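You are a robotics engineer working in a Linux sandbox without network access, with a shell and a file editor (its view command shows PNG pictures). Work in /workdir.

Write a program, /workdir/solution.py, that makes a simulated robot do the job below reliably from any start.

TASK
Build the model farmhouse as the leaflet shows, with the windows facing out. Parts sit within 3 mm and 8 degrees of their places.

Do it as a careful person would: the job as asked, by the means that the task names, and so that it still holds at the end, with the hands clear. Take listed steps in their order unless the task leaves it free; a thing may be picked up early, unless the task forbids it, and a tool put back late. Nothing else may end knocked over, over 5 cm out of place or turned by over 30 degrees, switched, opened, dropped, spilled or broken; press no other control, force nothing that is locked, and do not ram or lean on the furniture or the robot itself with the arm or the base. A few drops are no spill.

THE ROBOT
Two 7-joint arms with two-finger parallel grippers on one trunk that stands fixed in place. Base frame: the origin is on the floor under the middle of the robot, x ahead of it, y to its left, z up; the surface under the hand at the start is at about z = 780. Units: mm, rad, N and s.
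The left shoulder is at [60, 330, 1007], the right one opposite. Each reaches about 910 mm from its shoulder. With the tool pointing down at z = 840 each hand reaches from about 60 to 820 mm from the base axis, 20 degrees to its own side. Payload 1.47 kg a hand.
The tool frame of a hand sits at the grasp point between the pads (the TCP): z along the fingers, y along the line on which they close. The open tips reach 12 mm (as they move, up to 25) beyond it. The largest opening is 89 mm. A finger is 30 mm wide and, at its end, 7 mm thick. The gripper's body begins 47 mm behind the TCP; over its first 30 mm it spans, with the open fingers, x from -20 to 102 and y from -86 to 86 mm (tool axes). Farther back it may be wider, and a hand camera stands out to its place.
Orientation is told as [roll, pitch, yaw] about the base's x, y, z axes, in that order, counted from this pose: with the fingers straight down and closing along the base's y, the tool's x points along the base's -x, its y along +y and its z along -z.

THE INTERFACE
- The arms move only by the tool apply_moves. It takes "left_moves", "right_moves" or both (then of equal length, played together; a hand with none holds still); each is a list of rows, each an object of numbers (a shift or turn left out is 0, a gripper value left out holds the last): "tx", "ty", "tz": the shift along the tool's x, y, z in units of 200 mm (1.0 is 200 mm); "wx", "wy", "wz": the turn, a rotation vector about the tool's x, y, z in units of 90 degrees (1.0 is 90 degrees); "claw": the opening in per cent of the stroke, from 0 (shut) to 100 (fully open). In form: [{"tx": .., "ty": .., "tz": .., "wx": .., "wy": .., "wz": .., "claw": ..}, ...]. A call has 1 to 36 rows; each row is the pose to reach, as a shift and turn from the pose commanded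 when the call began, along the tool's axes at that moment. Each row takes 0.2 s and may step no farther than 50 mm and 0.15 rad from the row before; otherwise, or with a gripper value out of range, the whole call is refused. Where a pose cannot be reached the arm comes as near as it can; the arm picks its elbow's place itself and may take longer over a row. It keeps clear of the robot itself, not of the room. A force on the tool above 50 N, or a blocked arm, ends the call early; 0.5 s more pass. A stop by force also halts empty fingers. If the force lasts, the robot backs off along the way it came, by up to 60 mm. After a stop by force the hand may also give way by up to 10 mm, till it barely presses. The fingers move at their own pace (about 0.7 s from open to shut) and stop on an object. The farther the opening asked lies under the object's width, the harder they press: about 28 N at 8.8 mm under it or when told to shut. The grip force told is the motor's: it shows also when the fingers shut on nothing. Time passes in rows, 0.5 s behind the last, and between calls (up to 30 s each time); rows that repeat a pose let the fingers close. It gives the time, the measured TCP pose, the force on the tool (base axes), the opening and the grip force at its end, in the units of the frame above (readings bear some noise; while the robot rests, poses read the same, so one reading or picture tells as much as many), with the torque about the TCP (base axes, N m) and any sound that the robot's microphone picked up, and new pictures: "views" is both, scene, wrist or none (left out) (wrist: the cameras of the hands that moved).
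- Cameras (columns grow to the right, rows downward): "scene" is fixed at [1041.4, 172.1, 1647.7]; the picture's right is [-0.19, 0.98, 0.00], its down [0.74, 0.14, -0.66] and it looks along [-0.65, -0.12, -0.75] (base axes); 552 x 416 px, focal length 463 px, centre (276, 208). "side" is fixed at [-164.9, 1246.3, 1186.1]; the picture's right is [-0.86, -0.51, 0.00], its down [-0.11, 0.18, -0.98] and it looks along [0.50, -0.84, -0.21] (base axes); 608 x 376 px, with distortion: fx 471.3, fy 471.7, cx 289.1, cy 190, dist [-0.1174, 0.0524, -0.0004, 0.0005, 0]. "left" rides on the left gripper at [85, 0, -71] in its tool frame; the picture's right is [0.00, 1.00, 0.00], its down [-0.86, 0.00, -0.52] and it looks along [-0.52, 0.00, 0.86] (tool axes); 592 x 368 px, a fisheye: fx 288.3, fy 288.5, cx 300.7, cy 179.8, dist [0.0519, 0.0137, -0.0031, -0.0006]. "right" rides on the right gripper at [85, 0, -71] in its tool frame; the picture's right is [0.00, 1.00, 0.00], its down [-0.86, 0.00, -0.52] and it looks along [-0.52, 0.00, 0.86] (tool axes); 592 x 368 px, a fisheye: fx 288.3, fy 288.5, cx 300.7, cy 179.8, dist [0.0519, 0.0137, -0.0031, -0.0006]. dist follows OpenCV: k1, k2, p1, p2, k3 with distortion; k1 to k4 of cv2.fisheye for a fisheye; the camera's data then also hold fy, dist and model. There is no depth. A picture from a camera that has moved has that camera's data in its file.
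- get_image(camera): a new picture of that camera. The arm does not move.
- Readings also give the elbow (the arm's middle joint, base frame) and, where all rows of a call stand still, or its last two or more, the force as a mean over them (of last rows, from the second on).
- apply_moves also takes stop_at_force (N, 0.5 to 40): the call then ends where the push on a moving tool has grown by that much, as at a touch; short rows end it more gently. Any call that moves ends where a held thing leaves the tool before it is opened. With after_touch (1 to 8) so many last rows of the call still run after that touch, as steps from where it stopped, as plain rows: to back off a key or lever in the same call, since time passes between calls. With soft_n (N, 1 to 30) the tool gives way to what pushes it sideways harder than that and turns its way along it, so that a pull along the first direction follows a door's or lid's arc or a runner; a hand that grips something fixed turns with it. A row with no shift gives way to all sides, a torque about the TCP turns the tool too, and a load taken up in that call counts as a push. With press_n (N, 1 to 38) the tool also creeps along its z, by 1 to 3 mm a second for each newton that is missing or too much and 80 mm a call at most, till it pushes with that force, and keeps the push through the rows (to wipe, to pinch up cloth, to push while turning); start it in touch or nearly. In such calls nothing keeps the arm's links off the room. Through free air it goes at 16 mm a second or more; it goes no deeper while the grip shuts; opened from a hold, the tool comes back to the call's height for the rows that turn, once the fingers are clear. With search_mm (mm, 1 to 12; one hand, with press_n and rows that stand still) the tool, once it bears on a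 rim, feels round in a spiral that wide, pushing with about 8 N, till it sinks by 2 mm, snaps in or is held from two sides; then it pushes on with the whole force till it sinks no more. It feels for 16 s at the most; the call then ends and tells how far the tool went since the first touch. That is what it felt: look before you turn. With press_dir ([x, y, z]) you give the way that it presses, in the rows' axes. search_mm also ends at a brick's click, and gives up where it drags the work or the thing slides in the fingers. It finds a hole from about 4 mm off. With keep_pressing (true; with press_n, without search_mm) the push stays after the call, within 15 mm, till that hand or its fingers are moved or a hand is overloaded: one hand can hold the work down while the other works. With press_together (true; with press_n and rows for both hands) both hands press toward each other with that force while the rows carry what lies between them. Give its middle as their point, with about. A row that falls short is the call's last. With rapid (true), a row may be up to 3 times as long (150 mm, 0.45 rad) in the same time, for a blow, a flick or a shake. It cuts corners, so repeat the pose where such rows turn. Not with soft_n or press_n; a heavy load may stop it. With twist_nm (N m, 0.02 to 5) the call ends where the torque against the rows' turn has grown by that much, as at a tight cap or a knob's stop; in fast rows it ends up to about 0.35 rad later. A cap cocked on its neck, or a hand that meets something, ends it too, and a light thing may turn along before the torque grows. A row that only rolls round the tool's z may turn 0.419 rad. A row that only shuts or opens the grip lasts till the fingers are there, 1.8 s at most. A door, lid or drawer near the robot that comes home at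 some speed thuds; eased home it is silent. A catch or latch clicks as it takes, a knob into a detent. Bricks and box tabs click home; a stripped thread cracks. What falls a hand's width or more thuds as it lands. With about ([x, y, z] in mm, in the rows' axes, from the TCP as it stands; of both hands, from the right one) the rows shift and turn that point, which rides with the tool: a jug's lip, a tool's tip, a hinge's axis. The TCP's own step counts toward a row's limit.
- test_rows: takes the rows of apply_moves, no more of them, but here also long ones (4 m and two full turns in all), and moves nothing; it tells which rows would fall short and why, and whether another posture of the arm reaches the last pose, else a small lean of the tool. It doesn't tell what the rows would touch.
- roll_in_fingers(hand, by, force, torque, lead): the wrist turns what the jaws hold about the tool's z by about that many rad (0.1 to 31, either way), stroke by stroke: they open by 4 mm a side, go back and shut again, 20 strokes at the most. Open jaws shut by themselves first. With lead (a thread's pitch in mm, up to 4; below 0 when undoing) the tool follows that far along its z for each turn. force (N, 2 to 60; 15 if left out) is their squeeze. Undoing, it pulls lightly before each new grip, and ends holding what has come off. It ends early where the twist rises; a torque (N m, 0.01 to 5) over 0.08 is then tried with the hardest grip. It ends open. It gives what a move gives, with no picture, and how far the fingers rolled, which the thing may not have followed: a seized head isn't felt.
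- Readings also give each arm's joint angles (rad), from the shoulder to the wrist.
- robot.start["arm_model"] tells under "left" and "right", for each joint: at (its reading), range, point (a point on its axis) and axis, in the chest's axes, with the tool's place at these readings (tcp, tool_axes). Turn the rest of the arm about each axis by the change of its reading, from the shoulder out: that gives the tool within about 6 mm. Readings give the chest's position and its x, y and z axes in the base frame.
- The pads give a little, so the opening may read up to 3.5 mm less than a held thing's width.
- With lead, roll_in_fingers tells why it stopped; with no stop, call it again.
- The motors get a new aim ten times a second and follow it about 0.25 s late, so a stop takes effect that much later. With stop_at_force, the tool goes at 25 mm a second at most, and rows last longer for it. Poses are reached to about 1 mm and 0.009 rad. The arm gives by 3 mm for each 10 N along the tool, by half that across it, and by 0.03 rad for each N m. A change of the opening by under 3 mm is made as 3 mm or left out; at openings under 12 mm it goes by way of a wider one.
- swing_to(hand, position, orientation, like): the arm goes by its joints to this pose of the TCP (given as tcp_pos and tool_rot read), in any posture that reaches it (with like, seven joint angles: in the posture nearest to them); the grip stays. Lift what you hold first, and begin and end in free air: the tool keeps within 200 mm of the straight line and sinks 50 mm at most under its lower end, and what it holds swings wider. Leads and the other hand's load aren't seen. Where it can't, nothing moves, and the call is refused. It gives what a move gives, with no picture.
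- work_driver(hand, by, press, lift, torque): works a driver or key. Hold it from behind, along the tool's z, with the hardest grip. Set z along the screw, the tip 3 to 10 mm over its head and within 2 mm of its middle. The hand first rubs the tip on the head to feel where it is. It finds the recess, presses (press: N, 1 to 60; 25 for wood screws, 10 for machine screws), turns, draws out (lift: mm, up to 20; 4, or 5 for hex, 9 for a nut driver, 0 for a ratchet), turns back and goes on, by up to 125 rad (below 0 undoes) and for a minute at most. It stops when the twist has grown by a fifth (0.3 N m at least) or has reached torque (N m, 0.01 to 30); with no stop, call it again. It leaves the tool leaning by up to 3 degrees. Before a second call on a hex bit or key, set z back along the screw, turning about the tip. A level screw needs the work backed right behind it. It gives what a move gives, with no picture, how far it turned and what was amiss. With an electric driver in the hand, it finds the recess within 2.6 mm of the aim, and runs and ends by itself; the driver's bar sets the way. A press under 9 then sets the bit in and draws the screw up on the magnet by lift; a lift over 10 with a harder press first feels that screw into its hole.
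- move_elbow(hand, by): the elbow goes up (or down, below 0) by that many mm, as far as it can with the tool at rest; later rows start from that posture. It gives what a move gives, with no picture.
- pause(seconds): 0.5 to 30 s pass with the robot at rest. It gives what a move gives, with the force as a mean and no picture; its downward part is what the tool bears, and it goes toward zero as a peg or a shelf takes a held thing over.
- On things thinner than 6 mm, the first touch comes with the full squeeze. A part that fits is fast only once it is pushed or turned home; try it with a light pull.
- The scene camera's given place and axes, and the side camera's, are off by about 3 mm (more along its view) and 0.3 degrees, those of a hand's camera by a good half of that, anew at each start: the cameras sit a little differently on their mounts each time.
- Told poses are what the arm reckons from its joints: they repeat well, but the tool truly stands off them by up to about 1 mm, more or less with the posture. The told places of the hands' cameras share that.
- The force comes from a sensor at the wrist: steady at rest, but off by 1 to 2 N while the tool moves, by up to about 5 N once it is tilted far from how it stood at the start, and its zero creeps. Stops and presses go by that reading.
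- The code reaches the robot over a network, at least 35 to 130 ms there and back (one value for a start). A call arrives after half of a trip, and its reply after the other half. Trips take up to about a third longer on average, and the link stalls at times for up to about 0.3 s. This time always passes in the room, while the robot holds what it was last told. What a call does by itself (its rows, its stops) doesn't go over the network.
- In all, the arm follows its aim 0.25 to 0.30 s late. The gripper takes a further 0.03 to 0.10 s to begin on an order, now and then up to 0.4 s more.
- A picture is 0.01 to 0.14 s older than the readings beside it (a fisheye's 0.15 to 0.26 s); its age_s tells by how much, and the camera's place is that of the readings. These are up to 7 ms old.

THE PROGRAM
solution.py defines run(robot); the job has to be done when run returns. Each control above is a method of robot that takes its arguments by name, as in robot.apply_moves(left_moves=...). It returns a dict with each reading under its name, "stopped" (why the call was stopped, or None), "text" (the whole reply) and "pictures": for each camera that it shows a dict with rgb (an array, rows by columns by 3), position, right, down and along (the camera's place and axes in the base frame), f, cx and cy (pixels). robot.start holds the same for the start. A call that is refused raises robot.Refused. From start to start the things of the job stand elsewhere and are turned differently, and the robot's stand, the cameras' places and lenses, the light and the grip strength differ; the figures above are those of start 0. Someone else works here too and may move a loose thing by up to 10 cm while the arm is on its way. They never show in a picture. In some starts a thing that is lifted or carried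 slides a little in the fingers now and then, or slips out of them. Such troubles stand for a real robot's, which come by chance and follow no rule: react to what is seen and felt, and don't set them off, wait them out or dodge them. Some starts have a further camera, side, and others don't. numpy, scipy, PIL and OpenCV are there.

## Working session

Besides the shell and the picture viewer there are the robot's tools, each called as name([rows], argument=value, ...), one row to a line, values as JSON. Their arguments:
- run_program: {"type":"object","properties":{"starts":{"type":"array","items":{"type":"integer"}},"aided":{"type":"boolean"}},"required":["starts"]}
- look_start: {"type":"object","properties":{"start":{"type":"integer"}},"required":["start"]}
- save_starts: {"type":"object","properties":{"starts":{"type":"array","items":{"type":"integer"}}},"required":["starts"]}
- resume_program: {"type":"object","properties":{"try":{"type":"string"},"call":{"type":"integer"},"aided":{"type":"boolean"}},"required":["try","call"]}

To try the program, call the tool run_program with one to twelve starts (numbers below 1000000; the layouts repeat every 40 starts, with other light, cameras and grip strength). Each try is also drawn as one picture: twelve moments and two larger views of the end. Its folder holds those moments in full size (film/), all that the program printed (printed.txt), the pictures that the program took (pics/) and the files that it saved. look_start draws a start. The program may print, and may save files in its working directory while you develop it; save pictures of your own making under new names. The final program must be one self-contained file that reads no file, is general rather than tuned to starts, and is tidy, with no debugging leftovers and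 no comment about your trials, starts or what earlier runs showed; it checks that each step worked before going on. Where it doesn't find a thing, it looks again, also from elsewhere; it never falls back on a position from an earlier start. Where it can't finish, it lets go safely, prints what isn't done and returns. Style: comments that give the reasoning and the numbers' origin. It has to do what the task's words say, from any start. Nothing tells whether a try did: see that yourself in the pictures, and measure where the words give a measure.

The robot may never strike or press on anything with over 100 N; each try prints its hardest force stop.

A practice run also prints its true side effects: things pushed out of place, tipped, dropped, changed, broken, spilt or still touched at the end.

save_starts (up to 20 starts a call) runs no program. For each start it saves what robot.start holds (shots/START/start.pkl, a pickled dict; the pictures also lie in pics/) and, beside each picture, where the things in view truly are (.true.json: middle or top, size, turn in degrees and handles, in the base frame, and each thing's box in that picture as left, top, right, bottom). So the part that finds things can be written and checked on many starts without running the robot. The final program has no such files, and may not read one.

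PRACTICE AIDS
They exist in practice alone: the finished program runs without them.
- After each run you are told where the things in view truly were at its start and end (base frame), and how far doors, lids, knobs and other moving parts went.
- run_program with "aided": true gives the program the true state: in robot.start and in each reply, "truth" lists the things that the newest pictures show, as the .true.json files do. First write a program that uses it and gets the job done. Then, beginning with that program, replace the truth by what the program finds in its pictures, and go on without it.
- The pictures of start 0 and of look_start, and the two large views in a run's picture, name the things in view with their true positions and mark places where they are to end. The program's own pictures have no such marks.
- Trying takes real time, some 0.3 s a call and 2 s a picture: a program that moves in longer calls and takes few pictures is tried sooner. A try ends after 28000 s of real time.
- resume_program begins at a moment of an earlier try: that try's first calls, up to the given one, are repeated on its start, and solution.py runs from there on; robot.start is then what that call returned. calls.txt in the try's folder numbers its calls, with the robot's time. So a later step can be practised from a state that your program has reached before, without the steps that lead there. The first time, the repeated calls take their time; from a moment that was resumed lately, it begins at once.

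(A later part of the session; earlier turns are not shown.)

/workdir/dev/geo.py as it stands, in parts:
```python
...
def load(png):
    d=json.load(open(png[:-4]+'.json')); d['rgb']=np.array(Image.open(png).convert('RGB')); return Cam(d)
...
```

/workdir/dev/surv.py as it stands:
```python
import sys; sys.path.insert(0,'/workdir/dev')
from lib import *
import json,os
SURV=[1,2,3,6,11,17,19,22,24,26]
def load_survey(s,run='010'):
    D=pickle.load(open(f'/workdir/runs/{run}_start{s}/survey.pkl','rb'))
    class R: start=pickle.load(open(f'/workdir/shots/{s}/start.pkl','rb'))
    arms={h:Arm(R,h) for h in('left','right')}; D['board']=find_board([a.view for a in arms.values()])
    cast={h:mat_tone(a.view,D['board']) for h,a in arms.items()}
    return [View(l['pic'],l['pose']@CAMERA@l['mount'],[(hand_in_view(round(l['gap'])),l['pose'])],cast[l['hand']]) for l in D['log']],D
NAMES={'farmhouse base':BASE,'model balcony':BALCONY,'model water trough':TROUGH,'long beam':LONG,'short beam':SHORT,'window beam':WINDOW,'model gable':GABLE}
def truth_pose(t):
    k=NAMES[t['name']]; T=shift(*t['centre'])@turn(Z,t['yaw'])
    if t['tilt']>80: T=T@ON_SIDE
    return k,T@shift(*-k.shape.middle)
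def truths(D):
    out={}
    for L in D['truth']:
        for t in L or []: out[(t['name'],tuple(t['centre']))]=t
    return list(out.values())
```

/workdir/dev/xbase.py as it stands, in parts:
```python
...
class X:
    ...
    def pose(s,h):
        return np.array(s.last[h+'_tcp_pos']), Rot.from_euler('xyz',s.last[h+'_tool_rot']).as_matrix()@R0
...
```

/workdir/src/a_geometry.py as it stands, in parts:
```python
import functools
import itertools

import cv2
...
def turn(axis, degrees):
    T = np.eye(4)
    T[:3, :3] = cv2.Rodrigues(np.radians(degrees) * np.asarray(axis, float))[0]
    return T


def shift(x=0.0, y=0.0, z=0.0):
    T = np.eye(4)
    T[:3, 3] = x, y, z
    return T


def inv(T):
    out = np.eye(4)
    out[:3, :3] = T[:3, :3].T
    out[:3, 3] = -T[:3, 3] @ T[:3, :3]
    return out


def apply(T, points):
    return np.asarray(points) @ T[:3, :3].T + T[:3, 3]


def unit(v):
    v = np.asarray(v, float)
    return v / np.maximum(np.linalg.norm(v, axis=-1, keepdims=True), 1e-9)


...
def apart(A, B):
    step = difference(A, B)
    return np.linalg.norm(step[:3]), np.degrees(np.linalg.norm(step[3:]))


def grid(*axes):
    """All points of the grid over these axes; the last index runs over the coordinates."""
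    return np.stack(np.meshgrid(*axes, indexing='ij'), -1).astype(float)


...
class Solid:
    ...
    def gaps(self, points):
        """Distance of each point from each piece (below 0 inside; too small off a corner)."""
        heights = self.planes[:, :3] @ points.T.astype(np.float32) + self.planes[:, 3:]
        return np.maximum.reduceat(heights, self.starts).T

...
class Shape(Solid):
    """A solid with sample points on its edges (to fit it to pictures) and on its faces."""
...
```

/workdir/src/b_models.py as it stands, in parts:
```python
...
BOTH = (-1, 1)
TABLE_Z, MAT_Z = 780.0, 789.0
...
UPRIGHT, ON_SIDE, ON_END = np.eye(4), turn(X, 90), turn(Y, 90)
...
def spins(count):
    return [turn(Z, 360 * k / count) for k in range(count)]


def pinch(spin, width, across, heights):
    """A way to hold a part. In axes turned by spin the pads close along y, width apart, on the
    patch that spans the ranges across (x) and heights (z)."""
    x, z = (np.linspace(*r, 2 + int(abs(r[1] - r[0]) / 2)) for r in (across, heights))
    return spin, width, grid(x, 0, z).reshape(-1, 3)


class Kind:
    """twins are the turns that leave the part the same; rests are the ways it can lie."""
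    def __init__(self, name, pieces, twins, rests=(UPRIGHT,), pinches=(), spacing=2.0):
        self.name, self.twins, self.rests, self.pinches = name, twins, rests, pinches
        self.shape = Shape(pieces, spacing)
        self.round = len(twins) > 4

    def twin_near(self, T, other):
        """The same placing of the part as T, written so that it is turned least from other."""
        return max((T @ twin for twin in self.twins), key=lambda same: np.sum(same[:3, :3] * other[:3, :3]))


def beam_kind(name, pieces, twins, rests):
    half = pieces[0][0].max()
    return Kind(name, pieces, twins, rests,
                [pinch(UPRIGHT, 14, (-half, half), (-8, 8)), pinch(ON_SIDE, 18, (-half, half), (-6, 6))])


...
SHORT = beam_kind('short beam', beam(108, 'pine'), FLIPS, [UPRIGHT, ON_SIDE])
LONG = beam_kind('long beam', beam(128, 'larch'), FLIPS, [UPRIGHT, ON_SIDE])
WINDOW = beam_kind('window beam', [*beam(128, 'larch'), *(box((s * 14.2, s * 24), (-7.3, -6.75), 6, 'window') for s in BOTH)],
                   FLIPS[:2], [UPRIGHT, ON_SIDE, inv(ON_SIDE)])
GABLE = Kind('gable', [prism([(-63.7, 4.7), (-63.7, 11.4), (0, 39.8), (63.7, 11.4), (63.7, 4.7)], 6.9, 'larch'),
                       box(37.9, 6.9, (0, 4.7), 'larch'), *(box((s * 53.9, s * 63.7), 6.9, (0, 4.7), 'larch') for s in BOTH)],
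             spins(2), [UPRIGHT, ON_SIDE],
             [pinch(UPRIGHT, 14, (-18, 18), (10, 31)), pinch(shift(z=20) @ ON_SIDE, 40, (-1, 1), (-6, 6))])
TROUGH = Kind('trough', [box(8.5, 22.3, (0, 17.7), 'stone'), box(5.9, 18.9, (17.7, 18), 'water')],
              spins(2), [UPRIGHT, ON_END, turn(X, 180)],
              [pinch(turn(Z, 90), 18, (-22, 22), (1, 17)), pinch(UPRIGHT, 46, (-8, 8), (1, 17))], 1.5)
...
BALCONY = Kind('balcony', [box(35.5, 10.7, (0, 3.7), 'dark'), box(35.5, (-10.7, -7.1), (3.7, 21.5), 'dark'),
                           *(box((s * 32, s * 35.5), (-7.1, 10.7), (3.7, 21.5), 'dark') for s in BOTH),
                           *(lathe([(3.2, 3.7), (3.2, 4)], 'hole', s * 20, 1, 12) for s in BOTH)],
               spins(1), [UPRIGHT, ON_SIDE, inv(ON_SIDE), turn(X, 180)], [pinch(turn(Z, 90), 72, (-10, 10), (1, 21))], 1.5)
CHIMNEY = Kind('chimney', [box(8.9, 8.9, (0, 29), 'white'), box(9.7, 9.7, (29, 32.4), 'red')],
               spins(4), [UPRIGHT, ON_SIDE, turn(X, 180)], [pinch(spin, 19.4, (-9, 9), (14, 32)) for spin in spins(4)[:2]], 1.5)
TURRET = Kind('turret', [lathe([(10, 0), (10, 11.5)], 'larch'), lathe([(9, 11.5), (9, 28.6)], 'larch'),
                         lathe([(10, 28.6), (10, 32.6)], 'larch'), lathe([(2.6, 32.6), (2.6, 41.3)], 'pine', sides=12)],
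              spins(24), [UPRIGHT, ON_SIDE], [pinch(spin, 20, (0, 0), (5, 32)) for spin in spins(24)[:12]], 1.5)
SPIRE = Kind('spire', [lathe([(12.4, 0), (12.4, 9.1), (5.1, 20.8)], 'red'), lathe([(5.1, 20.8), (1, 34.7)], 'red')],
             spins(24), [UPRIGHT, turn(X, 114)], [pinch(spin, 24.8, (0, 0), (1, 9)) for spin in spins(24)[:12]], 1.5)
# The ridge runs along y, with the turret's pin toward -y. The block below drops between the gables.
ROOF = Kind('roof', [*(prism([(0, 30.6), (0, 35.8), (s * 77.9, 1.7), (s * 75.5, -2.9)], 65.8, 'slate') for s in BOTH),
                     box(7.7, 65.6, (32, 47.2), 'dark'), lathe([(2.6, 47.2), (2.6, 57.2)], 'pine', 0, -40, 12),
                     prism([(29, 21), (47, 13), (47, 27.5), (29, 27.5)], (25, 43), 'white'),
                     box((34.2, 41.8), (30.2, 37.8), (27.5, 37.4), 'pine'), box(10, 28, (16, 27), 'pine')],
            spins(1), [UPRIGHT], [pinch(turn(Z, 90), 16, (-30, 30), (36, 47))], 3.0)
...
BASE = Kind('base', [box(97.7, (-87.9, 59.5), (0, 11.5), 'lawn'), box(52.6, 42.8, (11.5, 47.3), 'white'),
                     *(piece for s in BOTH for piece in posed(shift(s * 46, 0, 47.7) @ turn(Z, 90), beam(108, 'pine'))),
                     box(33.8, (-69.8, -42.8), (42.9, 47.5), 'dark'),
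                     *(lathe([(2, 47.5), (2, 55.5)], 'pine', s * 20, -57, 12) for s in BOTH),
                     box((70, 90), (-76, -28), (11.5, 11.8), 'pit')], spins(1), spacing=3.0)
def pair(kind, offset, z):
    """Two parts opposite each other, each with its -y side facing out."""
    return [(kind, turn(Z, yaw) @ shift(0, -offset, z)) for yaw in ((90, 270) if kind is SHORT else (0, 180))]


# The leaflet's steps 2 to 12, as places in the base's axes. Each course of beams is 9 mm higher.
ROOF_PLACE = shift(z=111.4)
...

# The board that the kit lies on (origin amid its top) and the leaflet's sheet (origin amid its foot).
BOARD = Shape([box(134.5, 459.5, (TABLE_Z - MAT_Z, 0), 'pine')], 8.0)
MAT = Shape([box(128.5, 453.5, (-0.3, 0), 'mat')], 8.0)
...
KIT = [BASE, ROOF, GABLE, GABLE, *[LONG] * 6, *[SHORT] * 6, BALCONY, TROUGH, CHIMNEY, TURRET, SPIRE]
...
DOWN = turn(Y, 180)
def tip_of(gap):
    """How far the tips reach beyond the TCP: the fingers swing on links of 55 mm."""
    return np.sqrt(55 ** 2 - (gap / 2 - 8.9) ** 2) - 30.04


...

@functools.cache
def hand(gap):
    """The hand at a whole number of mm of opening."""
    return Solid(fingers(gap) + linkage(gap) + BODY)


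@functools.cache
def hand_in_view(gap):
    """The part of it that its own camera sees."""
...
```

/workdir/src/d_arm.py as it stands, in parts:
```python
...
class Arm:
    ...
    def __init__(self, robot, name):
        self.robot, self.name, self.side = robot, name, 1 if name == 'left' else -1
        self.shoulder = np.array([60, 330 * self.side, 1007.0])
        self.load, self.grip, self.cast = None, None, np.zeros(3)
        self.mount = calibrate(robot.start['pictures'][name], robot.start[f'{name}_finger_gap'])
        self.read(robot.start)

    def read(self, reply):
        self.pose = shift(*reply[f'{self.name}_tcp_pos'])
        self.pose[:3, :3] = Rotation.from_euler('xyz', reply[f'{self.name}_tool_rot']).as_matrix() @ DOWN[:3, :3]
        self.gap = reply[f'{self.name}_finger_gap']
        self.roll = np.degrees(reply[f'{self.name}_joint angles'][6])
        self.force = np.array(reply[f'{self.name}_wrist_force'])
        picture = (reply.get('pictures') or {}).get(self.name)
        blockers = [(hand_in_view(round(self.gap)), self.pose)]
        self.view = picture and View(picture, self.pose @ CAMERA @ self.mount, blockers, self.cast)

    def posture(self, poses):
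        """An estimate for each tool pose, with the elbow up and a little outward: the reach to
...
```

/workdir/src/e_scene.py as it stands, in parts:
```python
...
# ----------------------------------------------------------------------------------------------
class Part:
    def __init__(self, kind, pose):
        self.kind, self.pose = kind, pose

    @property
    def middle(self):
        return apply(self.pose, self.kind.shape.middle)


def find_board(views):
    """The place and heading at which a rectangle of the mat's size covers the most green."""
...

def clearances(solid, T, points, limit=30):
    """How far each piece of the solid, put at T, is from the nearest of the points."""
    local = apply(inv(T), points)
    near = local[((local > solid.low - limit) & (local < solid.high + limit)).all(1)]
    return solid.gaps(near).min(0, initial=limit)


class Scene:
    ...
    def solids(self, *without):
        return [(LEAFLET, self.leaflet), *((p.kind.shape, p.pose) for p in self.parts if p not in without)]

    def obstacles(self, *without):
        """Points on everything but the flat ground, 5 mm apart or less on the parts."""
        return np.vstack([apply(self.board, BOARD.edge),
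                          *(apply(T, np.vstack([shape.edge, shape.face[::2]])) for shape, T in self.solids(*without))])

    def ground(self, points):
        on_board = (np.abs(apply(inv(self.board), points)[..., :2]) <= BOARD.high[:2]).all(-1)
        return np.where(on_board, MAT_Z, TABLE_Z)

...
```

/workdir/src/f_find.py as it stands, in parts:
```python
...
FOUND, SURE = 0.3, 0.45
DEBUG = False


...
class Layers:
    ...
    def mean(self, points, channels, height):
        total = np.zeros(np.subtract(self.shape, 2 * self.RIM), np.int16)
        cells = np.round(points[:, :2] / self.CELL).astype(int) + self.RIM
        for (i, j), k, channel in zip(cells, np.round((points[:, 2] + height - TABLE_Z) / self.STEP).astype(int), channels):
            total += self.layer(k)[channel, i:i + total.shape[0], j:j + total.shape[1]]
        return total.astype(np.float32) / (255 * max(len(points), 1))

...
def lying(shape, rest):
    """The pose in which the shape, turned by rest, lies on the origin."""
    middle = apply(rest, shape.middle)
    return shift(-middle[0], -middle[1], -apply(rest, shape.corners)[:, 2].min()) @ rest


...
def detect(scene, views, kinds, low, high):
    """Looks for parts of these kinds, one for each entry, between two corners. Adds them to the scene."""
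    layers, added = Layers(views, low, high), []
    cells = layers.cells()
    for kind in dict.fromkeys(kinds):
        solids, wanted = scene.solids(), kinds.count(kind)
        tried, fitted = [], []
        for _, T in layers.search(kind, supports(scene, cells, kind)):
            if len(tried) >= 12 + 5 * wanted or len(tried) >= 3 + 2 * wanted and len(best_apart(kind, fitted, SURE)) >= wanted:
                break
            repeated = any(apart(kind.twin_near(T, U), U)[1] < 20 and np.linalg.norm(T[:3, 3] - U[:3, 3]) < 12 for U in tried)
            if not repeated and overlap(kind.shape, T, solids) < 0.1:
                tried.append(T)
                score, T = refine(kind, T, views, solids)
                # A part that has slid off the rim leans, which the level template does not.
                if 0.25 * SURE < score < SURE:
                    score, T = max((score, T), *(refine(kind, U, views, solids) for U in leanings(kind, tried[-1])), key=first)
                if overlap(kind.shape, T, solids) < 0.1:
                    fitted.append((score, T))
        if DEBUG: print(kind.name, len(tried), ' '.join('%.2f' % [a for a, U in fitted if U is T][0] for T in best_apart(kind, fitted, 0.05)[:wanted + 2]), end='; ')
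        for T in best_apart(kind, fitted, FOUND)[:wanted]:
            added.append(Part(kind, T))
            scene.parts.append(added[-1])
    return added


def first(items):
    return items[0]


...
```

View /workdir/runs/010_start24/film.png

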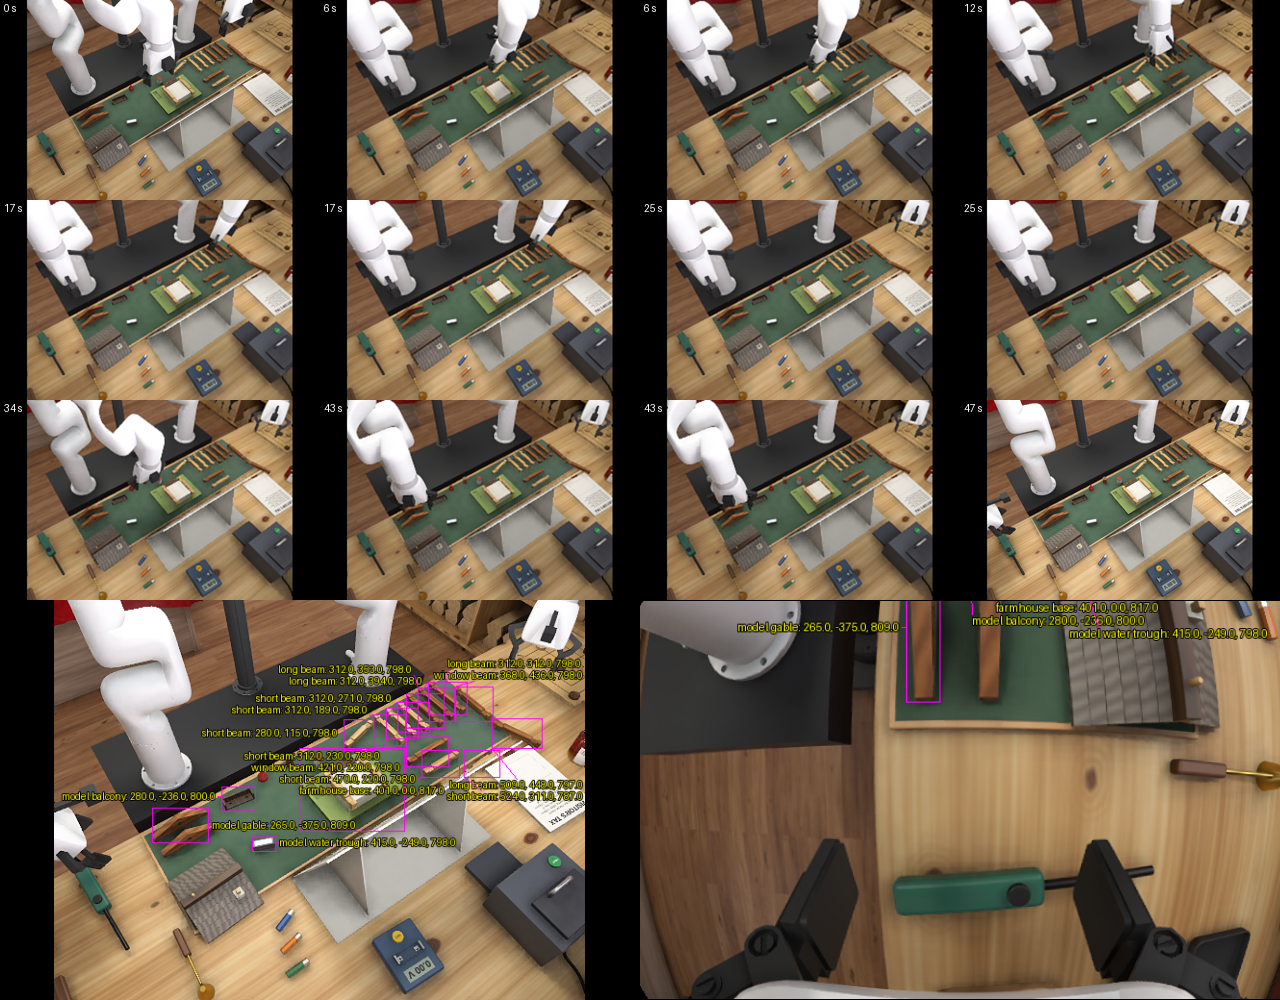

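```bash
cd /workdir; cat runs/010_start24/calls.txt | head -20; cat lst.py; python lst.py 24 17 4 2>&1 | head -70; ls pics
```

```text
1 0.9 s test_rows
2 3.9 s apply_moves
3 3.9 s test_rows
4 6.3 s apply_moves
5 6.4 s test_rows
6 12.2 s apply_moves
7 12.2 s test_rows
8 17.2 s apply_moves
9 17.3 s test_rows
10 20.1 s apply_moves
11 20.1 s test_rows
12 22.1 s apply_moves
13 22.2 s test_rows
14 25.0 s apply_moves
15 25.0 s test_rows
16 28.6 s apply_moves
17 28.7 s test_rows
18 34.5 s apply_moves
19 34.6 s test_rows
20 39.0 s apply_moves
import json,glob,sys
for s in map(int,sys.argv[1:]):
    seen={}
    for f in sorted(glob.glob(f'shots/{s}/pics/*.true.json')):
        d=json.load(open(f))
        for t in d['things']:
            seen[(t['name'],tuple(t['centre']))]=t
        if set(d)-{'time_s','things'}: print(d.keys())
    print('start',s,len(seen))
    for k in sorted(seen):
        t=seen[k]; print('  ',{a:b for a,b in t.items() if a!='box'})
start 24 16
   {'name': 'farmhouse base', 'centre': [401.0, 0.0, 817.0], 'size': [196.0, 148.0, 57.0], 'yaw': -90.0, 'tilt': 0, 'foot_top_z': [789.0, 846.0]}
   {'name': 'long beam', 'centre': [312.0, 312.0, 798.0], 'size': [128.0, 14.0, 18.0], 'yaw': 0.0, 'tilt': 0, 'foot_top_z': [789.0, 807.0]}
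   {'name': 'long beam', 'centre': [312.0, 353.0, 798.0], 'size': [128.0, 14.0, 18.0], 'yaw': 0.0, 'tilt': 0, 'foot_top_z': [789.0, 807.0]}
   {'name': 'long beam', 'centre': [312.0, 394.0, 798.0], 'size': [128.0, 14.0, 18.0], 'yaw': 0.0, 'tilt': 0, 'foot_top_z': [789.0, 807.0]}
   {'name': 'long beam', 'centre': [509.0, 448.0, 797.0], 'size': [128.0, 14.0, 18.0], 'yaw': -155.0, 'tilt': 8, 'foot_top_z': [780.0, 815.0]}
   {'name': 'model balcony', 'centre': [280.0, -236.0, 800.0], 'size': [72.0, 22.0, 22.0], 'yaw': -97.0, 'tilt': 0, 'foot_top_z': [789.0, 811.0]}
   {'name': 'model gable', 'centre': [265.0, -375.0, 809.0], 'size': [128.0, 14.0, 40.0], 'yaw': -90.0, 'tilt': 0, 'foot_top_z': [789.0, 829.0]}
   {'name': 'model water trough', 'centre': [415.0, -249.0, 798.0], 'size': [18.0, 46.0, 18.0], 'yaw': -22.0, 'tilt': 0, 'foot_top_z': [789.0, 807.0]}
   {'name': 'short beam', 'centre': [280.0, 115.0, 798.0], 'size': [108.0, 14.0, 18.0], 'yaw': -75.0, 'tilt': 0, 'foot_top_z': [789.0, 807.0]}
   {'name': 'short beam', 'centre': [312.0, 189.0, 798.0], 'size': [108.0, 14.0, 18.0], 'yaw': 0.0, 'tilt': 0, 'foot_top_z': [789.0, 807.0]}
   {'name': 'short beam', 'centre': [312.0, 230.0, 798.0], 'size': [108.0, 14.0, 18.0], 'yaw': 0.0, 'tilt': 0, 'foot_top_z': [789.0, 807.0]}
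   {'name': 'short beam', 'centre': [312.0, 271.0, 798.0], 'size': [108.0, 14.0, 18.0], 'yaw': 0.0, 'tilt': 0, 'foot_top_z': [789.0, 807.0]}
   {'name': 'short beam', 'centre': [470.0, 220.0, 798.0], 'size': [108.0, 14.0, 18.0], 'yaw': -90.0, 'tilt': 0, 'foot_top_z': [789.0, 807.0]}
   {'name': 'short beam', 'centre': [524.0, 311.0, 787.0], 'size': [108.0, 14.0, 18.0], 'yaw': -88.0, 'tilt': 90, 'foot_top_z': [780.0, 794.0]}
   {'name': 'window beam', 'centre': [368.0, 436.0, 798.0], 'size': [128.0, 15.0, 18.0], 'yaw': 178.0, 'tilt': 0, 'foot_top_z': [789.0, 807.0]}
   {'name': 'window beam', 'centre': [421.0, 220.0, 798.0], 'size': [128.0, 15.0, 18.0], 'yaw': -90.0, 'tilt': 0, 'foot_top_z': [789.0, 807.0]}
start 17 16
   {'name': 'farmhouse base', 'centre': [551.0, -100.0, 817.0], 'size': [196.0, 148.0, 57.0], 'yaw': -90.0, 'tilt': 0, 'foot_top_z': [789.0, 846.0]}
   {'name': 'long beam', 'centre': [394.0, 358.0, 798.0], 'size': [128.0, 14.0, 18.0], 'yaw': 87.0, 'tilt': 0, 'foot_top_z': [789.0, 807.0]}
   {'name': 'long beam', 'centre': [462.0, 212.0, 798.0], 'size': [128.0, 14.0, 18.0], 'yaw': 0.0, 'tilt': 0, 'foot_top_z': [789.0, 807.0]}
   {'name': 'long beam', 'centre': [462.0, 253.0, 798.0], 'size': [128.0, 14.0, 18.0], 'yaw': 0.0, 'tilt': 0, 'foot_top_z': [789.0, 807.0]}
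   {'name': 'long beam', 'centre': [486.0, 342.0, 798.0], 'size': [128.0, 14.0, 18.0], 'yaw': 11.0, 'tilt': 0, 'foot_top_z': [789.0, 807.0]}
   {'name': 'model balcony', 'centre': [414.0, -74.0, 800.0], 'size': [72.0, 22.0, 22.0], 'yaw': 78.0, 'tilt': 0, 'foot_top_z': [789.0, 811.0]}
   {'name': 'model gable', 'centre': [415.0, -475.0, 809.0], 'size': [128.0, 14.0, 40.0], 'yaw': -90.0, 'tilt': 0, 'foot_top_z': [789.0, 829.0]}
   {'name': 'model water trough', 'centre': [624.0, -329.0, 798.0], 'size': [18.0, 46.0, 18.0], 'yaw': -99.0, 'tilt': 0, 'foot_top_z': [789.0, 807.0]}
   {'name': 'short beam', 'centre': [462.0, 48.0, 798.0], 'size': [108.0, 14.0, 18.0], 'yaw': 0.0, 'tilt': 0, 'foot_top_z': [789.0, 807.0]}
   {'name': 'short beam', 'centre': [462.0, 89.0, 798.0], 'size': [108.0, 14.0, 18.0], 'yaw': 0.0, 'tilt': 0, 'foot_top_z': [789.0, 807.0]}
   {'name': 'short beam', 'centre': [462.0, 130.0, 798.0], 'size': [108.0, 14.0, 18.0], 'yaw': 0.0, 'tilt': 0, 'foot_top_z': [789.0, 807.0]}
   {'name': 'short beam', 'centre': [462.0, 171.0, 798.0], 'size': [108.0, 14.0, 18.0], 'yaw': 0.0, 'tilt': 0, 'foot_top_z': [789.0, 807.0]}
   {'name': 'short beam', 'centre': [472.0, 296.0, 798.0], 'size': [108.0, 14.0, 18.0], 'yaw': -176.0, 'tilt': 0, 'foot_top_z': [789.0, 807.0]}
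   {'name': 'short beam', 'centre': [676.0, 275.0, 787.0], 'size': [108.0, 14.0, 18.0], 'yaw': 93.0, 'tilt': 90, 'foot_top_z': [780.0, 794.0]}
   {'name': 'window beam', 'centre': [571.0, 120.0, 798.0], 'size': [128.0, 15.0, 18.0], 'yaw': -90.0, 'tilt': 0, 'foot_top_z': [789.0, 807.0]}
   {'name': 'window beam', 'centre': [571.0, 285.0, 798.0], 'size': [128.0, 15.0, 18.0], 'yaw': -90.0, 'tilt': 0, 'foot_top_z': [789.0, 807.0]}
start 4 16
   {'name': 'farmhouse base', 'centre': [443.0, 9.0, 817.0], 'size': [196.0, 148.0, 57.0], 'yaw': -90.0, 'tilt': 0, 'foot_top_z': [789.0, 846.0]}
   {'name': 'long beam', 'centre': [352.0, 321.0, 798.0], 'size': [128.0, 14.0, 18.0], 'yaw': 0.0, 'tilt': 0, 'foot_top_z': [789.0, 807.0]}
   {'name': 'long beam', 'centre': [352.0, 362.0, 798.0], 'size': [128.0, 14.0, 18.0], 'yaw': 0.0, 'tilt': 0, 'foot_top_z': [789.0, 807.0]}
   {'name': 'long beam', 'centre': [352.0, 403.0, 798.0], 'size': [128.0, 14.0, 18.0], 'yaw': 0.0, 'tilt': 0, 'foot_top_z': [789.0, 807.0]}
   {'name': 'long beam', 'centre': [360.0, 485.0, 787.0], 'size': [128.0, 14.0, 18.0], 'yaw': -5.0, 'tilt': 90, 'foot_top_z': [780.0, 794.0]}
   {'name': 'model balcony', 'centre': [291.0, -5.0, 800.0], 'size': [72.0, 22.0, 22.0], 'yaw': -91.0, 'tilt': 0, 'foot_top_z': [789.0, 811.0]}
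   {'name': 'model gable', 'centre': [441.0, -236.0, 809.0], 'size': [128.0, 14.0, 40.0], 'yaw': -180.0, 'tilt': 0, 'foot_top_z': [789.0, 829.0]}
   {'name': 'model water trough', 'centre': [326.0, 30.0, 798.0], 'size': [18.0, 46.0, 18.0], 'yaw': -27.0, 'tilt': 0, 'foot_top_z': [789.0, 807.0]}
   {'name': 'short beam', 'centre': [324.0, 141.0, 798.0], 'size': [108.0, 14.0, 18.0], 'yaw': 4.0, 'tilt': 0, 'foot_top_z': [789.0, 807.0]}
   {'name': 'short beam', 'centre': [353.0, 198.0, 798.0], 'size': [108.0, 14.0, 18.0], 'yaw': 0.0, 'tilt': 0, 'foot_top_z': [789.0, 807.0]}
   {'name': 'short beam', 'centre': [353.0, 239.0, 798.0], 'size': [108.0, 14.0, 18.0], 'yaw': 0.0, 'tilt': 0, 'foot_top_z': [789.0, 807.0]}
   {'name': 'short beam', 'centre': [353.0, 280.0, 798.0], 'size': [108.0, 14.0, 18.0], 'yaw': 0.0, 'tilt': 0, 'foot_top_z': [789.0, 807.0]}
   {'name': 'short beam', 'centre': [549.0, 426.0, 798.0], 'size': [108.0, 14.0, 18.0], 'yaw': -161.0, 'tilt': 0, 'foot_top_z': [789.0, 807.0]}
   {'name': 'short beam', 'centre': [557.0, 235.0, 796.0], 'size': [108.0, 14.0, 18.0], 'yaw': -167.0, 'tilt': 8, 'foot_top_z': [780.0, 813.0]}
   {'name': 'window beam', 'centre': [461.0, 394.0, 798.0], 'size': [128.0, 15.0, 18.0], 'yaw': -90.0, 'tilt': 0, 'foot_top_z': [789.0, 807.0]}
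   {'name': 'window beam', 'centre': [462.0, 229.0, 798.0], 'size': [128.0, 15.0, 18.0], 'yaw': -90.0, 'tilt': 0, 'foot_top_z': [789.0, 807.0]}
m1.png
m2.png
s0_left.png
s0_right.png
s0_scene.png
s0_side.png
```

```bash
cd /workdir; python - <<'EOF'
import re
p='src/b_models.py'; s=open(p).read()
s=s.replace('''        self.name, self.twins, self.rests, self.pinches = name, twins, rests, pinches
        self.shape = Shape(pieces, spacing)
        self.round = len(twins) > 4

    def twin_near(self, T, other):
        """The same placing of the part as T, written so that it is turned least from other."""
        return max((T @ twin for twin in self.twins), key=lambda same: np.sum(same[:3, :3] * other[:3, :3]))
''','''        self.name, self.twins, self.rests, self.pinches = name, np.array(twins), rests, pinches
        self.shape = Shape(pieces, spacing)

    def twin_near(self, T, other):
        """The same placing of the part as T, written so that it is turned least from other."""
        return max(T @ self.twins, key=lambda same: np.sum(same[:3, :3] * other[:3, :3]))

    def misfit(self, T, other):
        """How far apart two placings are: the mm between their middles, and the degrees."""
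        middle = shift(*self.shape.middle)
        distance, angle = apart(self.twin_near(T, other) @ middle, other @ middle)
        is_round = len(self.twins) > 4
        return distance, np.degrees(np.arccos(min(T[:3, 2] @ other[:3, 2], 1))) if is_round else angle

    def settled(self, T):
        """T made level, if it is within the pictures' error (2 mm) of a way that the part can lie."""
        ups = np.concatenate([(rest @ self.twins)[:, 2, :3] for rest in self.rests]) @ T[:3, :3].T
        axis, middle = np.cross(ups[ups[:, 2].argmax()], Z), shift(*apply(T, self.shape.middle))
        level = middle @ turn(unit(axis), np.degrees(np.arcsin(np.linalg.norm(axis)))) @ inv(middle) @ T
        return level if np.abs(apply(level, self.shape.corners) - apply(T, self.shape.corners)).max() < 2 else T
''')
s=s.replace('''    half = pieces[0][0].max()
    return Kind(name, pieces, twins, rests,
                [pinch(UPRIGHT, 14, (-half, half), (-8, 8)), pinch(ON_SIDE, 18, (-half, half), (-6, 6))])''','''    inner, end = pieces[0][0].max(), pieces[4][0].max()
    return Kind(name, pieces, twins, rests,
                [pinch(UPRIGHT, 14, (-end, end), (-8, 8)), pinch(ON_SIDE, 18, (-inner, inner), (-6.5, 6.5))])''')
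s=s.replace("[pinch(UPRIGHT, 14, (-18, 18), (10, 31)), pinch(shift(z=20) @ ON_SIDE, 40, (-1, 1), (-6, 6))])","[pinch(UPRIGHT, 14, (-62, 62), (1, 37)), pinch(shift(z=20) @ ON_SIDE, 40, (-1, 1), (-6.5, 6.5))])")
s=s.replace("spins(24), [UPRIGHT, ON_SIDE], [pinch(spin, 20, (0, 0), (5, 32)) for spin in spins(24)[:12]]","spins(12), [UPRIGHT, ON_SIDE], [pinch(spin, 20, (0, 0), (1, 32)) for spin in spins(12)[:6]]")
s=s.replace("spins(24), [UPRIGHT, turn(X, 114)], [pinch(spin, 24.8, (0, 0), (1, 9)) for spin in spins(24)[:12]]","spins(12), [UPRIGHT, turn(X, 114)], [pinch(spin, 24.8, (0, 0), (1, 9)) for spin in spins(12)[:6]]")
s=s.replace('''    x, z = (np.linspace(*r, 2 + int(abs(r[1] - r[0]) / 2)) for r in (across, heights))''','''    x, z = (np.linspace(*r, 1 + int(r[1] - r[0])) for r in (across, heights))''')
s=s.replace('''    return [(kind, turn(Z, yaw) @ shift(0, -offset, z)) for yaw''','''    return [(kind, BASE, turn(Z, yaw) @ shift(0, -offset, z)) for yaw''')
a=s.index("# The leaflet's steps 2 to 12"); b=s.index("# The board that the kit lies on")
s=s[:a]+'''# The leaflet's steps in their order: each part, the part that locates it, and its place in that
# part's axes. Each course of beams is 9 mm higher than the last.
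STEPS = [(TROUGH, BASE, shift(80, -52, 6)), (BALCONY, BASE, shift(0, -58, 47.8)),
         *pair(LONG, 36, 56.8), *pair(SHORT, 46, 65.8), *pair(WINDOW, 36, 74.8), *pair(SHORT, 46, 83.8),
         *pair(LONG, 36, 92.8), *pair(SHORT, 46, 101.8), *pair(GABLE, 36, 102), (ROOF, BASE, shift(z=111.4)),
         (TURRET, ROOF, shift(0, -40, 47.4)), (CHIMNEY, ROOF, shift(38, 34, 27.7)), (SPIRE, TURRET, shift(z=32.8))]

'''+s[b:]
s=s.replace('''@functools.cache
def hand_in_view(gap):''','''@functools.cache
def hand_as_part(gap):
    """For the other hand to keep clear of."""
    return Kind('hand', hand(gap).pieces, spins(1), spacing=4.0)


@functools.cache
def hand_in_view(gap):''')
open(p,'w').write(s)

p='src/f_find.py'; s=open(p).read()
s=s.replace("DEBUG = False\n","")
s=re.sub(r"        if DEBUG:.*\n","",s)
s=s.replace("added.append(Part(kind, T))","added.append(Part(kind, kind.settled(T)))")
open(p,'w').write(s)

p='src/a_geometry.py'; s=open(p).read()
s=s.replace("import functools\nimport itertools\n","import collections\nimport functools\nimport itertools\n")
open(p,'w').write(s)

p='src/d_arm.py'; s=open(p).read()
s=s.replace('''        picture = (reply.get('pictures')''','''        if self.load:
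            self.load.pose = self.pose @ self.grip
        picture = (reply.get('pictures')''')
s=s.replace('''        self.load, self.grip, self.cast = None, None, np.zeros(3)
''','''        self.load, self.grip, self.cast = None, None, np.zeros(3)
        self.refused = []
''')
open(p,'w').write(s)

p='src/e_scene.py'; s=open(p).read()
s=s.replace('''class Part:
    def __init__(self, kind, pose):
        self.kind, self.pose = kind, pose
''','''class Part:
    """place is its pose in the base's axes once it is built in. plain holds the sides of a long
    beam (-1 and 1, along its y) that were seen to have no windows."""

    def __init__(self, kind, pose):
        self.kind, self.pose, self.place, self.plain = kind, pose, None, set()
''')
open(p,'w').write(s)
EOF
cat > src/g_plan.py <<'EOF'


# ----------------------------------------------------------------------------------------------
# Choosing a grasp that suits both where a part lies and where it is to go.
# ----------------------------------------------------------------------------------------------
HOVER = 50
# By how much the fingers open beyond the part, the room that they then need, and what that tightness costs.
OPENINGS = ((8, 1.8, 0.0), (5.5, 1.3, 0.7), (3.5, 0.8, 2.0))
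Plan = collections.namedtuple('Plan', 'cost arm part tool width gap goal')


@functools.cache
def grasps(kind):
    """Tool poses in the part's axes, their widths, and their flaws: a small contact, or one far from the middle."""
    found = []
    for spin, width, patch in kind.pinches:
        solid = [kind.shape.gaps(apply(spin, patch + s * (width / 2 - 1.5) * Y)).min(1) < 0.3 for s in BOTH]
        patch, own = patch[solid[0] & solid[1]], []
        middle, asides = patch.mean(0), np.unique(np.round(patch[:, 0].max() * np.array([-0.6, -0.25, 0, 0.25, 0.6]) / 4) * 4)
        for angle, aside in itertools.product(range(0, 360, 15), asides):
            T = shift(*middle + aside * X) @ turn(Y, angle) @ DOWN
            x, _, z = apply(inv(T), patch).T
            depths = np.where(np.abs(x) < 13.5, z, np.inf)
            # The pads are 29 mm wide and end 1.1 mm short of the tips.
            for front in np.arange(depths.min() + 2, min(depths.min() + 28, z[np.abs(x) < 13.5].max() + 1.5), 1.5):
                touched = patch[depths <= front]
                own.append((spin @ T @ shift(z=front + 1.1 - tip_of(width)), len(touched), abs(touched[:, 0].mean() - middle[0])))
        most = max(count for _, count, _ in own)
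        found += [(T @ turn(Z, flip), width, 0.5 * (most / count - 1) + lever / 25)
                  for T, count, lever in own if count > 0.12 * most for flip in (0, 180)]
    return tuple(map(np.array, zip(*found)))


def raised(T, height):
    """Tool poses backed off, as nearly straight up as the plane of the fingers allows."""
    closing, out = T[..., :3, 1], T.copy()
    out[..., :3, 3] += height * unit(Z - closing[..., 2:] * closing)
    return out


def awkwardness(scene, arm, poses, widths):
    """What it costs to work at each of the tool poses; infinite where that cannot be done."""
    tilt = np.degrees(np.arccos(np.clip(-poses[..., 2, 2], -1, 1)))
    tips = poses[..., :3, 3] + tip_of(widths)[..., None] * poses[..., :3, 2]
    lowest = tips[..., 2] - 12 * np.abs(poses[..., 2, 0]) - (widths / 2 + 7) * np.abs(poses[..., 2, 1])
    possible = (tilt < 62) & (lowest > scene.ground(tips) + 1.2)
    for T in arm.refused:
        # A trace above 2.8 means less than 25 degrees between the two.
        possible &= (np.linalg.norm(poses[..., :3, 3] - T[:3, 3], axis=-1) > 80) | ((poses * T)[..., :3, :3].sum((-2, -1)) < 2.8)
    cost = np.full(tilt.shape, np.inf)
    strain = np.maximum(arm.strain(poses[possible]), arm.strain(raised(poses[possible], HOVER)))
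    cost[possible] = np.where(strain < 1, 2.5 * strain + (tilt[possible] / 30) ** 2, np.inf)
    return cost


def opening(scene, T, width, others, own):
    """The widest opening with which the hand can come down to T and go up again, and its cost.
    others and own are the points of all other things and of the part itself."""
    others = others[np.linalg.norm(others - T[:3, 3], axis=1) < 330]

    def clear(gap, height, points, margin):
        solid, at = hand(round(gap)), raised(T, height)
        corners, fingers_end = apply(at, solid.corners), sum(len(piece) for piece, _ in solid.pieces[:6])
        # Things that are not known, such as a pad of paper, may lie about: only the fingers go that low.
        if (corners[:fingers_end, 2] - scene.ground(corners[:fingers_end])).min() < 1.2 or corners[fingers_end:, 2].min() < MAT_Z + 14:
            return False
        room = clearances(solid, at, points, 8)
        return room[:6].min() > margin and room[6:].min() > 3 * margin

    if clear(width, 0, others, 0.3):
        everything = np.vstack([others, own])
        for slack, margin, cost in OPENINGS:
            if all(clear(width + slack, height, everything, margin) for height in (0, 8, 20, 35)):
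                return width + slack, cost
    return None, np.inf


def surface(shape, T):
    return apply(T, np.vstack([shape.edge, shape.face[::2]]))


def plan_carry(scene, arm, part, goals, bound=np.inf):
    """The easiest way for the arm to take the part to one of the goals (poses of the part), if
    there is one that costs less than bound. With no goals, just to take it."""
    tools, widths, flaws = grasps(part.kind)
    picks = part.pose @ tools
    cost = flaws + awkwardness(scene, arm, picks, widths)
    tools, widths, picks, cost = (values[cost < bound] for values in (tools, widths, picks, cost))
    places = goals[:, None] @ tools
    costs = cost + awkwardness(scene, arm, places, widths)
    goal_index, index = np.nonzero(costs < bound)
    # Less turning of the last joint is quicker and swings the part about less.
    roll, last_roll = arm.posture(picks[index])[2], arm.posture(places[goal_index, index])[2]
    costs = costs[goal_index, index] + np.abs(last_roll - roll) / 400 + np.abs(roll - arm.roll) / 800
    others, shape, best = scene.obstacles(part), part.kind.shape, None
    at_pick = functools.cache(lambda k: opening(scene, picks[k], widths[k], others, surface(shape, part.pose)))
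    for n in np.argsort(costs)[:1500]:
        k, goal = index[n], goals[goal_index[n]]
        if costs[n] >= bound:
            break
        gap, tight = at_pick(k)
        if costs[n] + tight < bound:
            total = costs[n] + tight + opening(scene, goal @ tools[k], widths[k], others, surface(shape, goal))[1]
            if total < bound:
                bound, best = total, Plan(total, arm, part, tools[k], widths[k], gap, goal)
    return best


def free_spots(scene, part, rest, near_to):
    """Poses in which the part could lie on the mat with room for the fingers, the nearest first."""
    cell, size = 3, MAT.high[:2] + 12
    taken = np.ones((2 * size // cell).astype(int) + 1, np.uint8)
    points = apply(inv(scene.board), np.vstack([surface(*item) for item in scene.solids(part)]))
    taken[tuple(((points[(np.abs(points[:, :2]) < size).all(1) & (points[:, 2] < 80), :2] + size) // cell).astype(int).T)] = 0
    room = cell * cv2.distanceTransform(cv2.erode(taken, np.ones((3, 3))), cv2.DIST_L2, 3)
    spots = []
    for yaw in range(0, 180, 30):
        T = turn(Z, yaw) @ lying(part.kind.shape, rest)
        centres = grid(np.arange(-120, 121, 15), np.arange(-435, 436, 15)).reshape(-1, 1, 2)
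        covered = centres + apply(T, part.kind.shape.edge[::9])[:, :2]
        inside = (np.abs(covered) < MAT.high[:2] - 6).all((1, 2))
        least = room[tuple(((covered[inside] + size) // cell).astype(int).T)].min(0)
        spots += [(clearance, scene.board @ shift(*centre[0], 0.4) @ T) for centre, clearance in zip(centres[inside], least) if clearance > 10]
    spots.sort(key=lambda spot: np.linalg.norm(spot[1][:2, 3] - near_to[:2]) - 8 * min(spot[0], 28))
    kept = []
    for _, T in spots:
        if all(apart(T, U)[0] > 70 or apart(T, U)[1] > 45 for U in kept):
            kept.append(T)
            yield T
EOF
python - <<'EOF'
p='/workdir/src/e_scene.py'; s=open(p).read()
s=s.replace('''        return np.vstack([apply(self.board, BOARD.edge),
                          *(apply(T, np.vstack([shape.edge, shape.face[::2]])) for shape, T in self.solids(*without))])''','''        return np.vstack([apply(self.board, BOARD.edge), *(surface(*item) for item in self.solids(*without))])''')
s=s.replace('''def clearances(''','''def surface(shape, T):
    return apply(T, np.vstack([shape.edge, shape.face[::2]]))


def clearances(''')
open(p,'w').write(s)
p='/workdir/src/g_plan.py'; s=open(p).read()
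s=s.replace('''def surface(shape, T):
    return apply(T, np.vstack([shape.edge, shape.face[::2]]))


''','').replace(" With no goals, just to take it.","")
open(p,'w').write(s)
EOF
mkdir -p dev/det; cp /tmp/det*.pkl dev/det/
cat > dev/tplan.py <<'EOF'
import sys; sys.path.insert(0,'/workdir/dev')
from surv import *
KINDS={k.name:k for k in KIT+[WINDOW]}
def scene_of(s):
    D=pickle.load(open(f'/workdir/runs/010_start{s}/survey.pkl','rb'))
    class R: start=pickle.load(open(f'/workdir/shots/{s}/start.pkl','rb'))
    arms=[Arm(R,h) for h in('left','right')]; sc=Scene(find_board([a.view for a in arms]))
    sc.parts=[Part(KINDS[n],KINDS[n].settled(T)) for n,T in pickle.load(open(f'/workdir/dev/det/det{s}.pkl','rb'))]
    for t in truths(D):
        if t['name']=='window beam':
            p=min((p for p in sc.parts if p.kind is LONG),key=lambda p:np.linalg.norm(p.middle-t['centre'])); p.kind=WINDOW
    return sc,arms
if __name__=='__main__':
  t=time.time(); print({k.name:len(grasps(k)[0]) for k in KINDS.values() if k.pinches},time.time()-t)
  for s in map(int,sys.argv[1:]):
    sc,arms=scene_of(s); print('==',s)
    for kind,parent,place in STEPS:
        t=time.time(); P=[p for p in sc.parts if p.kind is parent][0]; goals=P.pose@place@kind.twins; best=None
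        loose=[p for p in sc.parts if p.kind is kind and p.place is None]
        for p in loose:
            for a in arms: best=plan_carry(sc,a,p,goals,best.cost if best else np.inf) or best
        if best:
            T=best.part.pose@best.tool; U=best.goal@best.tool
            print('%-12s %-5s cost %.2f gap %.0f/%.0f tilt %.0f %.0f tipz %.1f aside %s  %.1fs'%(kind.name,best.arm.name,best.cost,best.gap,best.width,np.degrees(np.arccos(min(1,-T[2,2]))),np.degrees(np.arccos(min(1,-U[2,2]))),apply(T,[0,0,tip_of(best.width)])[2]-789,apply(best.tool,[0,0,tip_of(best.width)]).round(1),time.time()-t)); p=best.part
        else: p=loose[0]; print(kind.name,'NO PLAN %.1fs'%(time.time()-t),[(q.middle.round(),q.pose[2,2].round(2)) for q in loose][:2])
        p.pose=goals[0]; p.place=place
EOF
OMP_NUM_THREADS=1 python dev/tplan.py 1 3
```

```text
{'roof': 3176, 'gable': 3358, 'long beam': 6164, 'short beam': 6292, 'balcony': 3432, 'trough': 5070, 'chimney': 3824, 'turret': 3456, 'spire': 1032, 'window beam': 6164} 0.9875285625457764
== 1
trough NO PLAN 0.0s [(array([294., -73., 796.]), np.float64(-1.0))]
balcony      right cost 1.09 gap 80/72 tilt 0 0 tipz 7.5 aside [0.  0.  8.9]  0.2s
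long beam    right cost 0.64 gap 22/14 tilt 0 0 tipz 6.0 aside [ 0.   0.  -2.6]  0.3s
long beam    right cost 0.41 gap 22/14 tilt 0 0 tipz 2.7 aside [ 0.   0.  -5.6]  0.1s
short beam   right cost 0.51 gap 22/14 tilt 0 0 tipz 1.3 aside [ 0.   0.  -7.1]  0.1s
short beam   left  cost 0.28 gap 22/14 tilt 0 0 tipz 2.2 aside [ 0.   0.  -5.6]  0.1s
window beam  right cost 0.76 gap 22/14 tilt 0 0 tipz 2.5 aside [ 0.   0.  -5.6]  0.1s
window beam  left  cost 0.36 gap 22/14 tilt 0 0 tipz 1.7 aside [ 0.   0.  -7.1]  0.0s
short beam   right cost 0.52 gap 22/14 tilt 0 0 tipz 1.3 aside [ 0.   0.  -7.1]  0.1s
short beam   left  cost 0.29 gap 22/14 tilt 0 0 tipz 2.3 aside [ 0.   0.  -5.6]  0.0s
long beam    right cost 1.30 gap 22/14 tilt 15 15 tipz 5.3 aside [ 0.9  0.  -3.2]  0.0s
long beam NO PLAN 0.0s [(array([572., 294., 785.]), np.float64(0.0))]
short beam   right cost 0.57 gap 22/14 tilt 0 0 tipz 2.6 aside [ 0.   0.  -5.6]  0.1s
short beam   left  cost 0.66 gap 22/14 tilt 0 0 tipz 3.4 aside [ 0.   0.  -4.1]  0.0s
gable        right cost 0.80 gap 22/14 tilt 15 15 tipz 8.3 aside [1.4 0.  9.6]  0.1s
gable        right cost 1.53 gap 22/14 tilt 15 15 tipz 7.6 aside [1.4 0.  9.6]  0.0s
roof         right cost 1.13 gap 24/16 tilt 15 15 tipz 37.0 aside [ 0.   1.9 34.3]  0.0s
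turret       left  cost 0.12 gap 28/20 tilt 0 0 tipz 3.9 aside [0.  0.  3.4]  0.1s
chimney      right cost 0.69 gap 27/19 tilt 15 15 tipz 13.1 aside [ 0.   2.6 13.3]  2.6s
spire        right cost 0.30 gap 33/25 tilt 0 0 tipz 2.4 aside [-0.   0.   2.9]  0.0s
== 3
trough NO PLAN 0.2s [(array([ 789., -330.,  798.]), np.float64(1.0))]
balcony      right cost 0.84 gap 80/72 tilt 0 0 tipz 8.5 aside [0.  0.  8.9]  0.2s
long beam    right cost 5.90 gap 22/14 tilt 30 30 tipz 12.4 aside [-1.5  0.   2.7]  1.6s
long beam    right cost 8.06 gap 22/14 tilt 30 30 tipz 8.4 aside [-15.3   0.   -1.2]  0.3s
short beam   right cost 1.27 gap 22/14 tilt 15 15 tipz 4.8 aside [ 0.9  0.  -3.2]  0.3s
short beam   right cost 1.35 gap 22/14 tilt 15 15 tipz 5.3 aside [ 0.9  0.  -3.2]  0.2s
window beam  left  cost 6.25 gap 22/14 tilt 30 30 tipz 8.6 aside [-0.   0.   0.1]  0.0s
window beam  right cost 9.63 gap 22/14 tilt 45 45 tipz 11.1 aside [-2.3  0.   2.3]  0.1s
short beam   right cost 2.21 gap 22/14 tilt 15 15 tipz 9.0 aside [-0.3  0.   1.1]  0.2s
short beam   right cost 3.09 gap 22/14 tilt 30 30 tipz 8.5 aside [12.   0.   0.1]  0.2s
long beam    left  cost 6.51 gap 22/14 tilt 30 30 tipz 8.4 aside [-16.7   0.   -1.2]  0.0s
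long beam    right cost 13.94 gap 22/14 tilt 60 60 tipz 16.4 aside [4.3 0.  6.7]  0.2s
short beam   left  cost 9.28 gap 22/14 tilt 45 45 tipz 11.7 aside [-8.6  0.   3.4]  0.1s
short beam   left  cost 6.52 gap 22/14 tilt 33 30 tipz 9.2 aside [-11.2   0.    1.4]  0.0s
gable        right cost 1.06 gap 22/14 tilt 15 15 tipz 9.4 aside [1.4 0.  9.6]  0.0s
gable        right cost 7.32 gap 22/14 tilt 45 45 tipz 21.6 aside [-9.6  0.  21.3]  0.1s
roof NO PLAN 0.0s [(array([ 796., -461.,  816.]), np.float64(1.0))]
turret       right cost 0.80 gap 28/20 tilt 15 15 tipz 4.6 aside [1.6 2.7 4.8]  0.1s
chimney      right cost 2.66 gap 27/19 tilt 30 30 tipz 14.8 aside [ 8.9  0.  14.5]  0.1s
spire        right cost 1.41 gap 33/25 tilt 15 15 tipz 4.6 aside [0.  0.2 4.3]  0.0s
```

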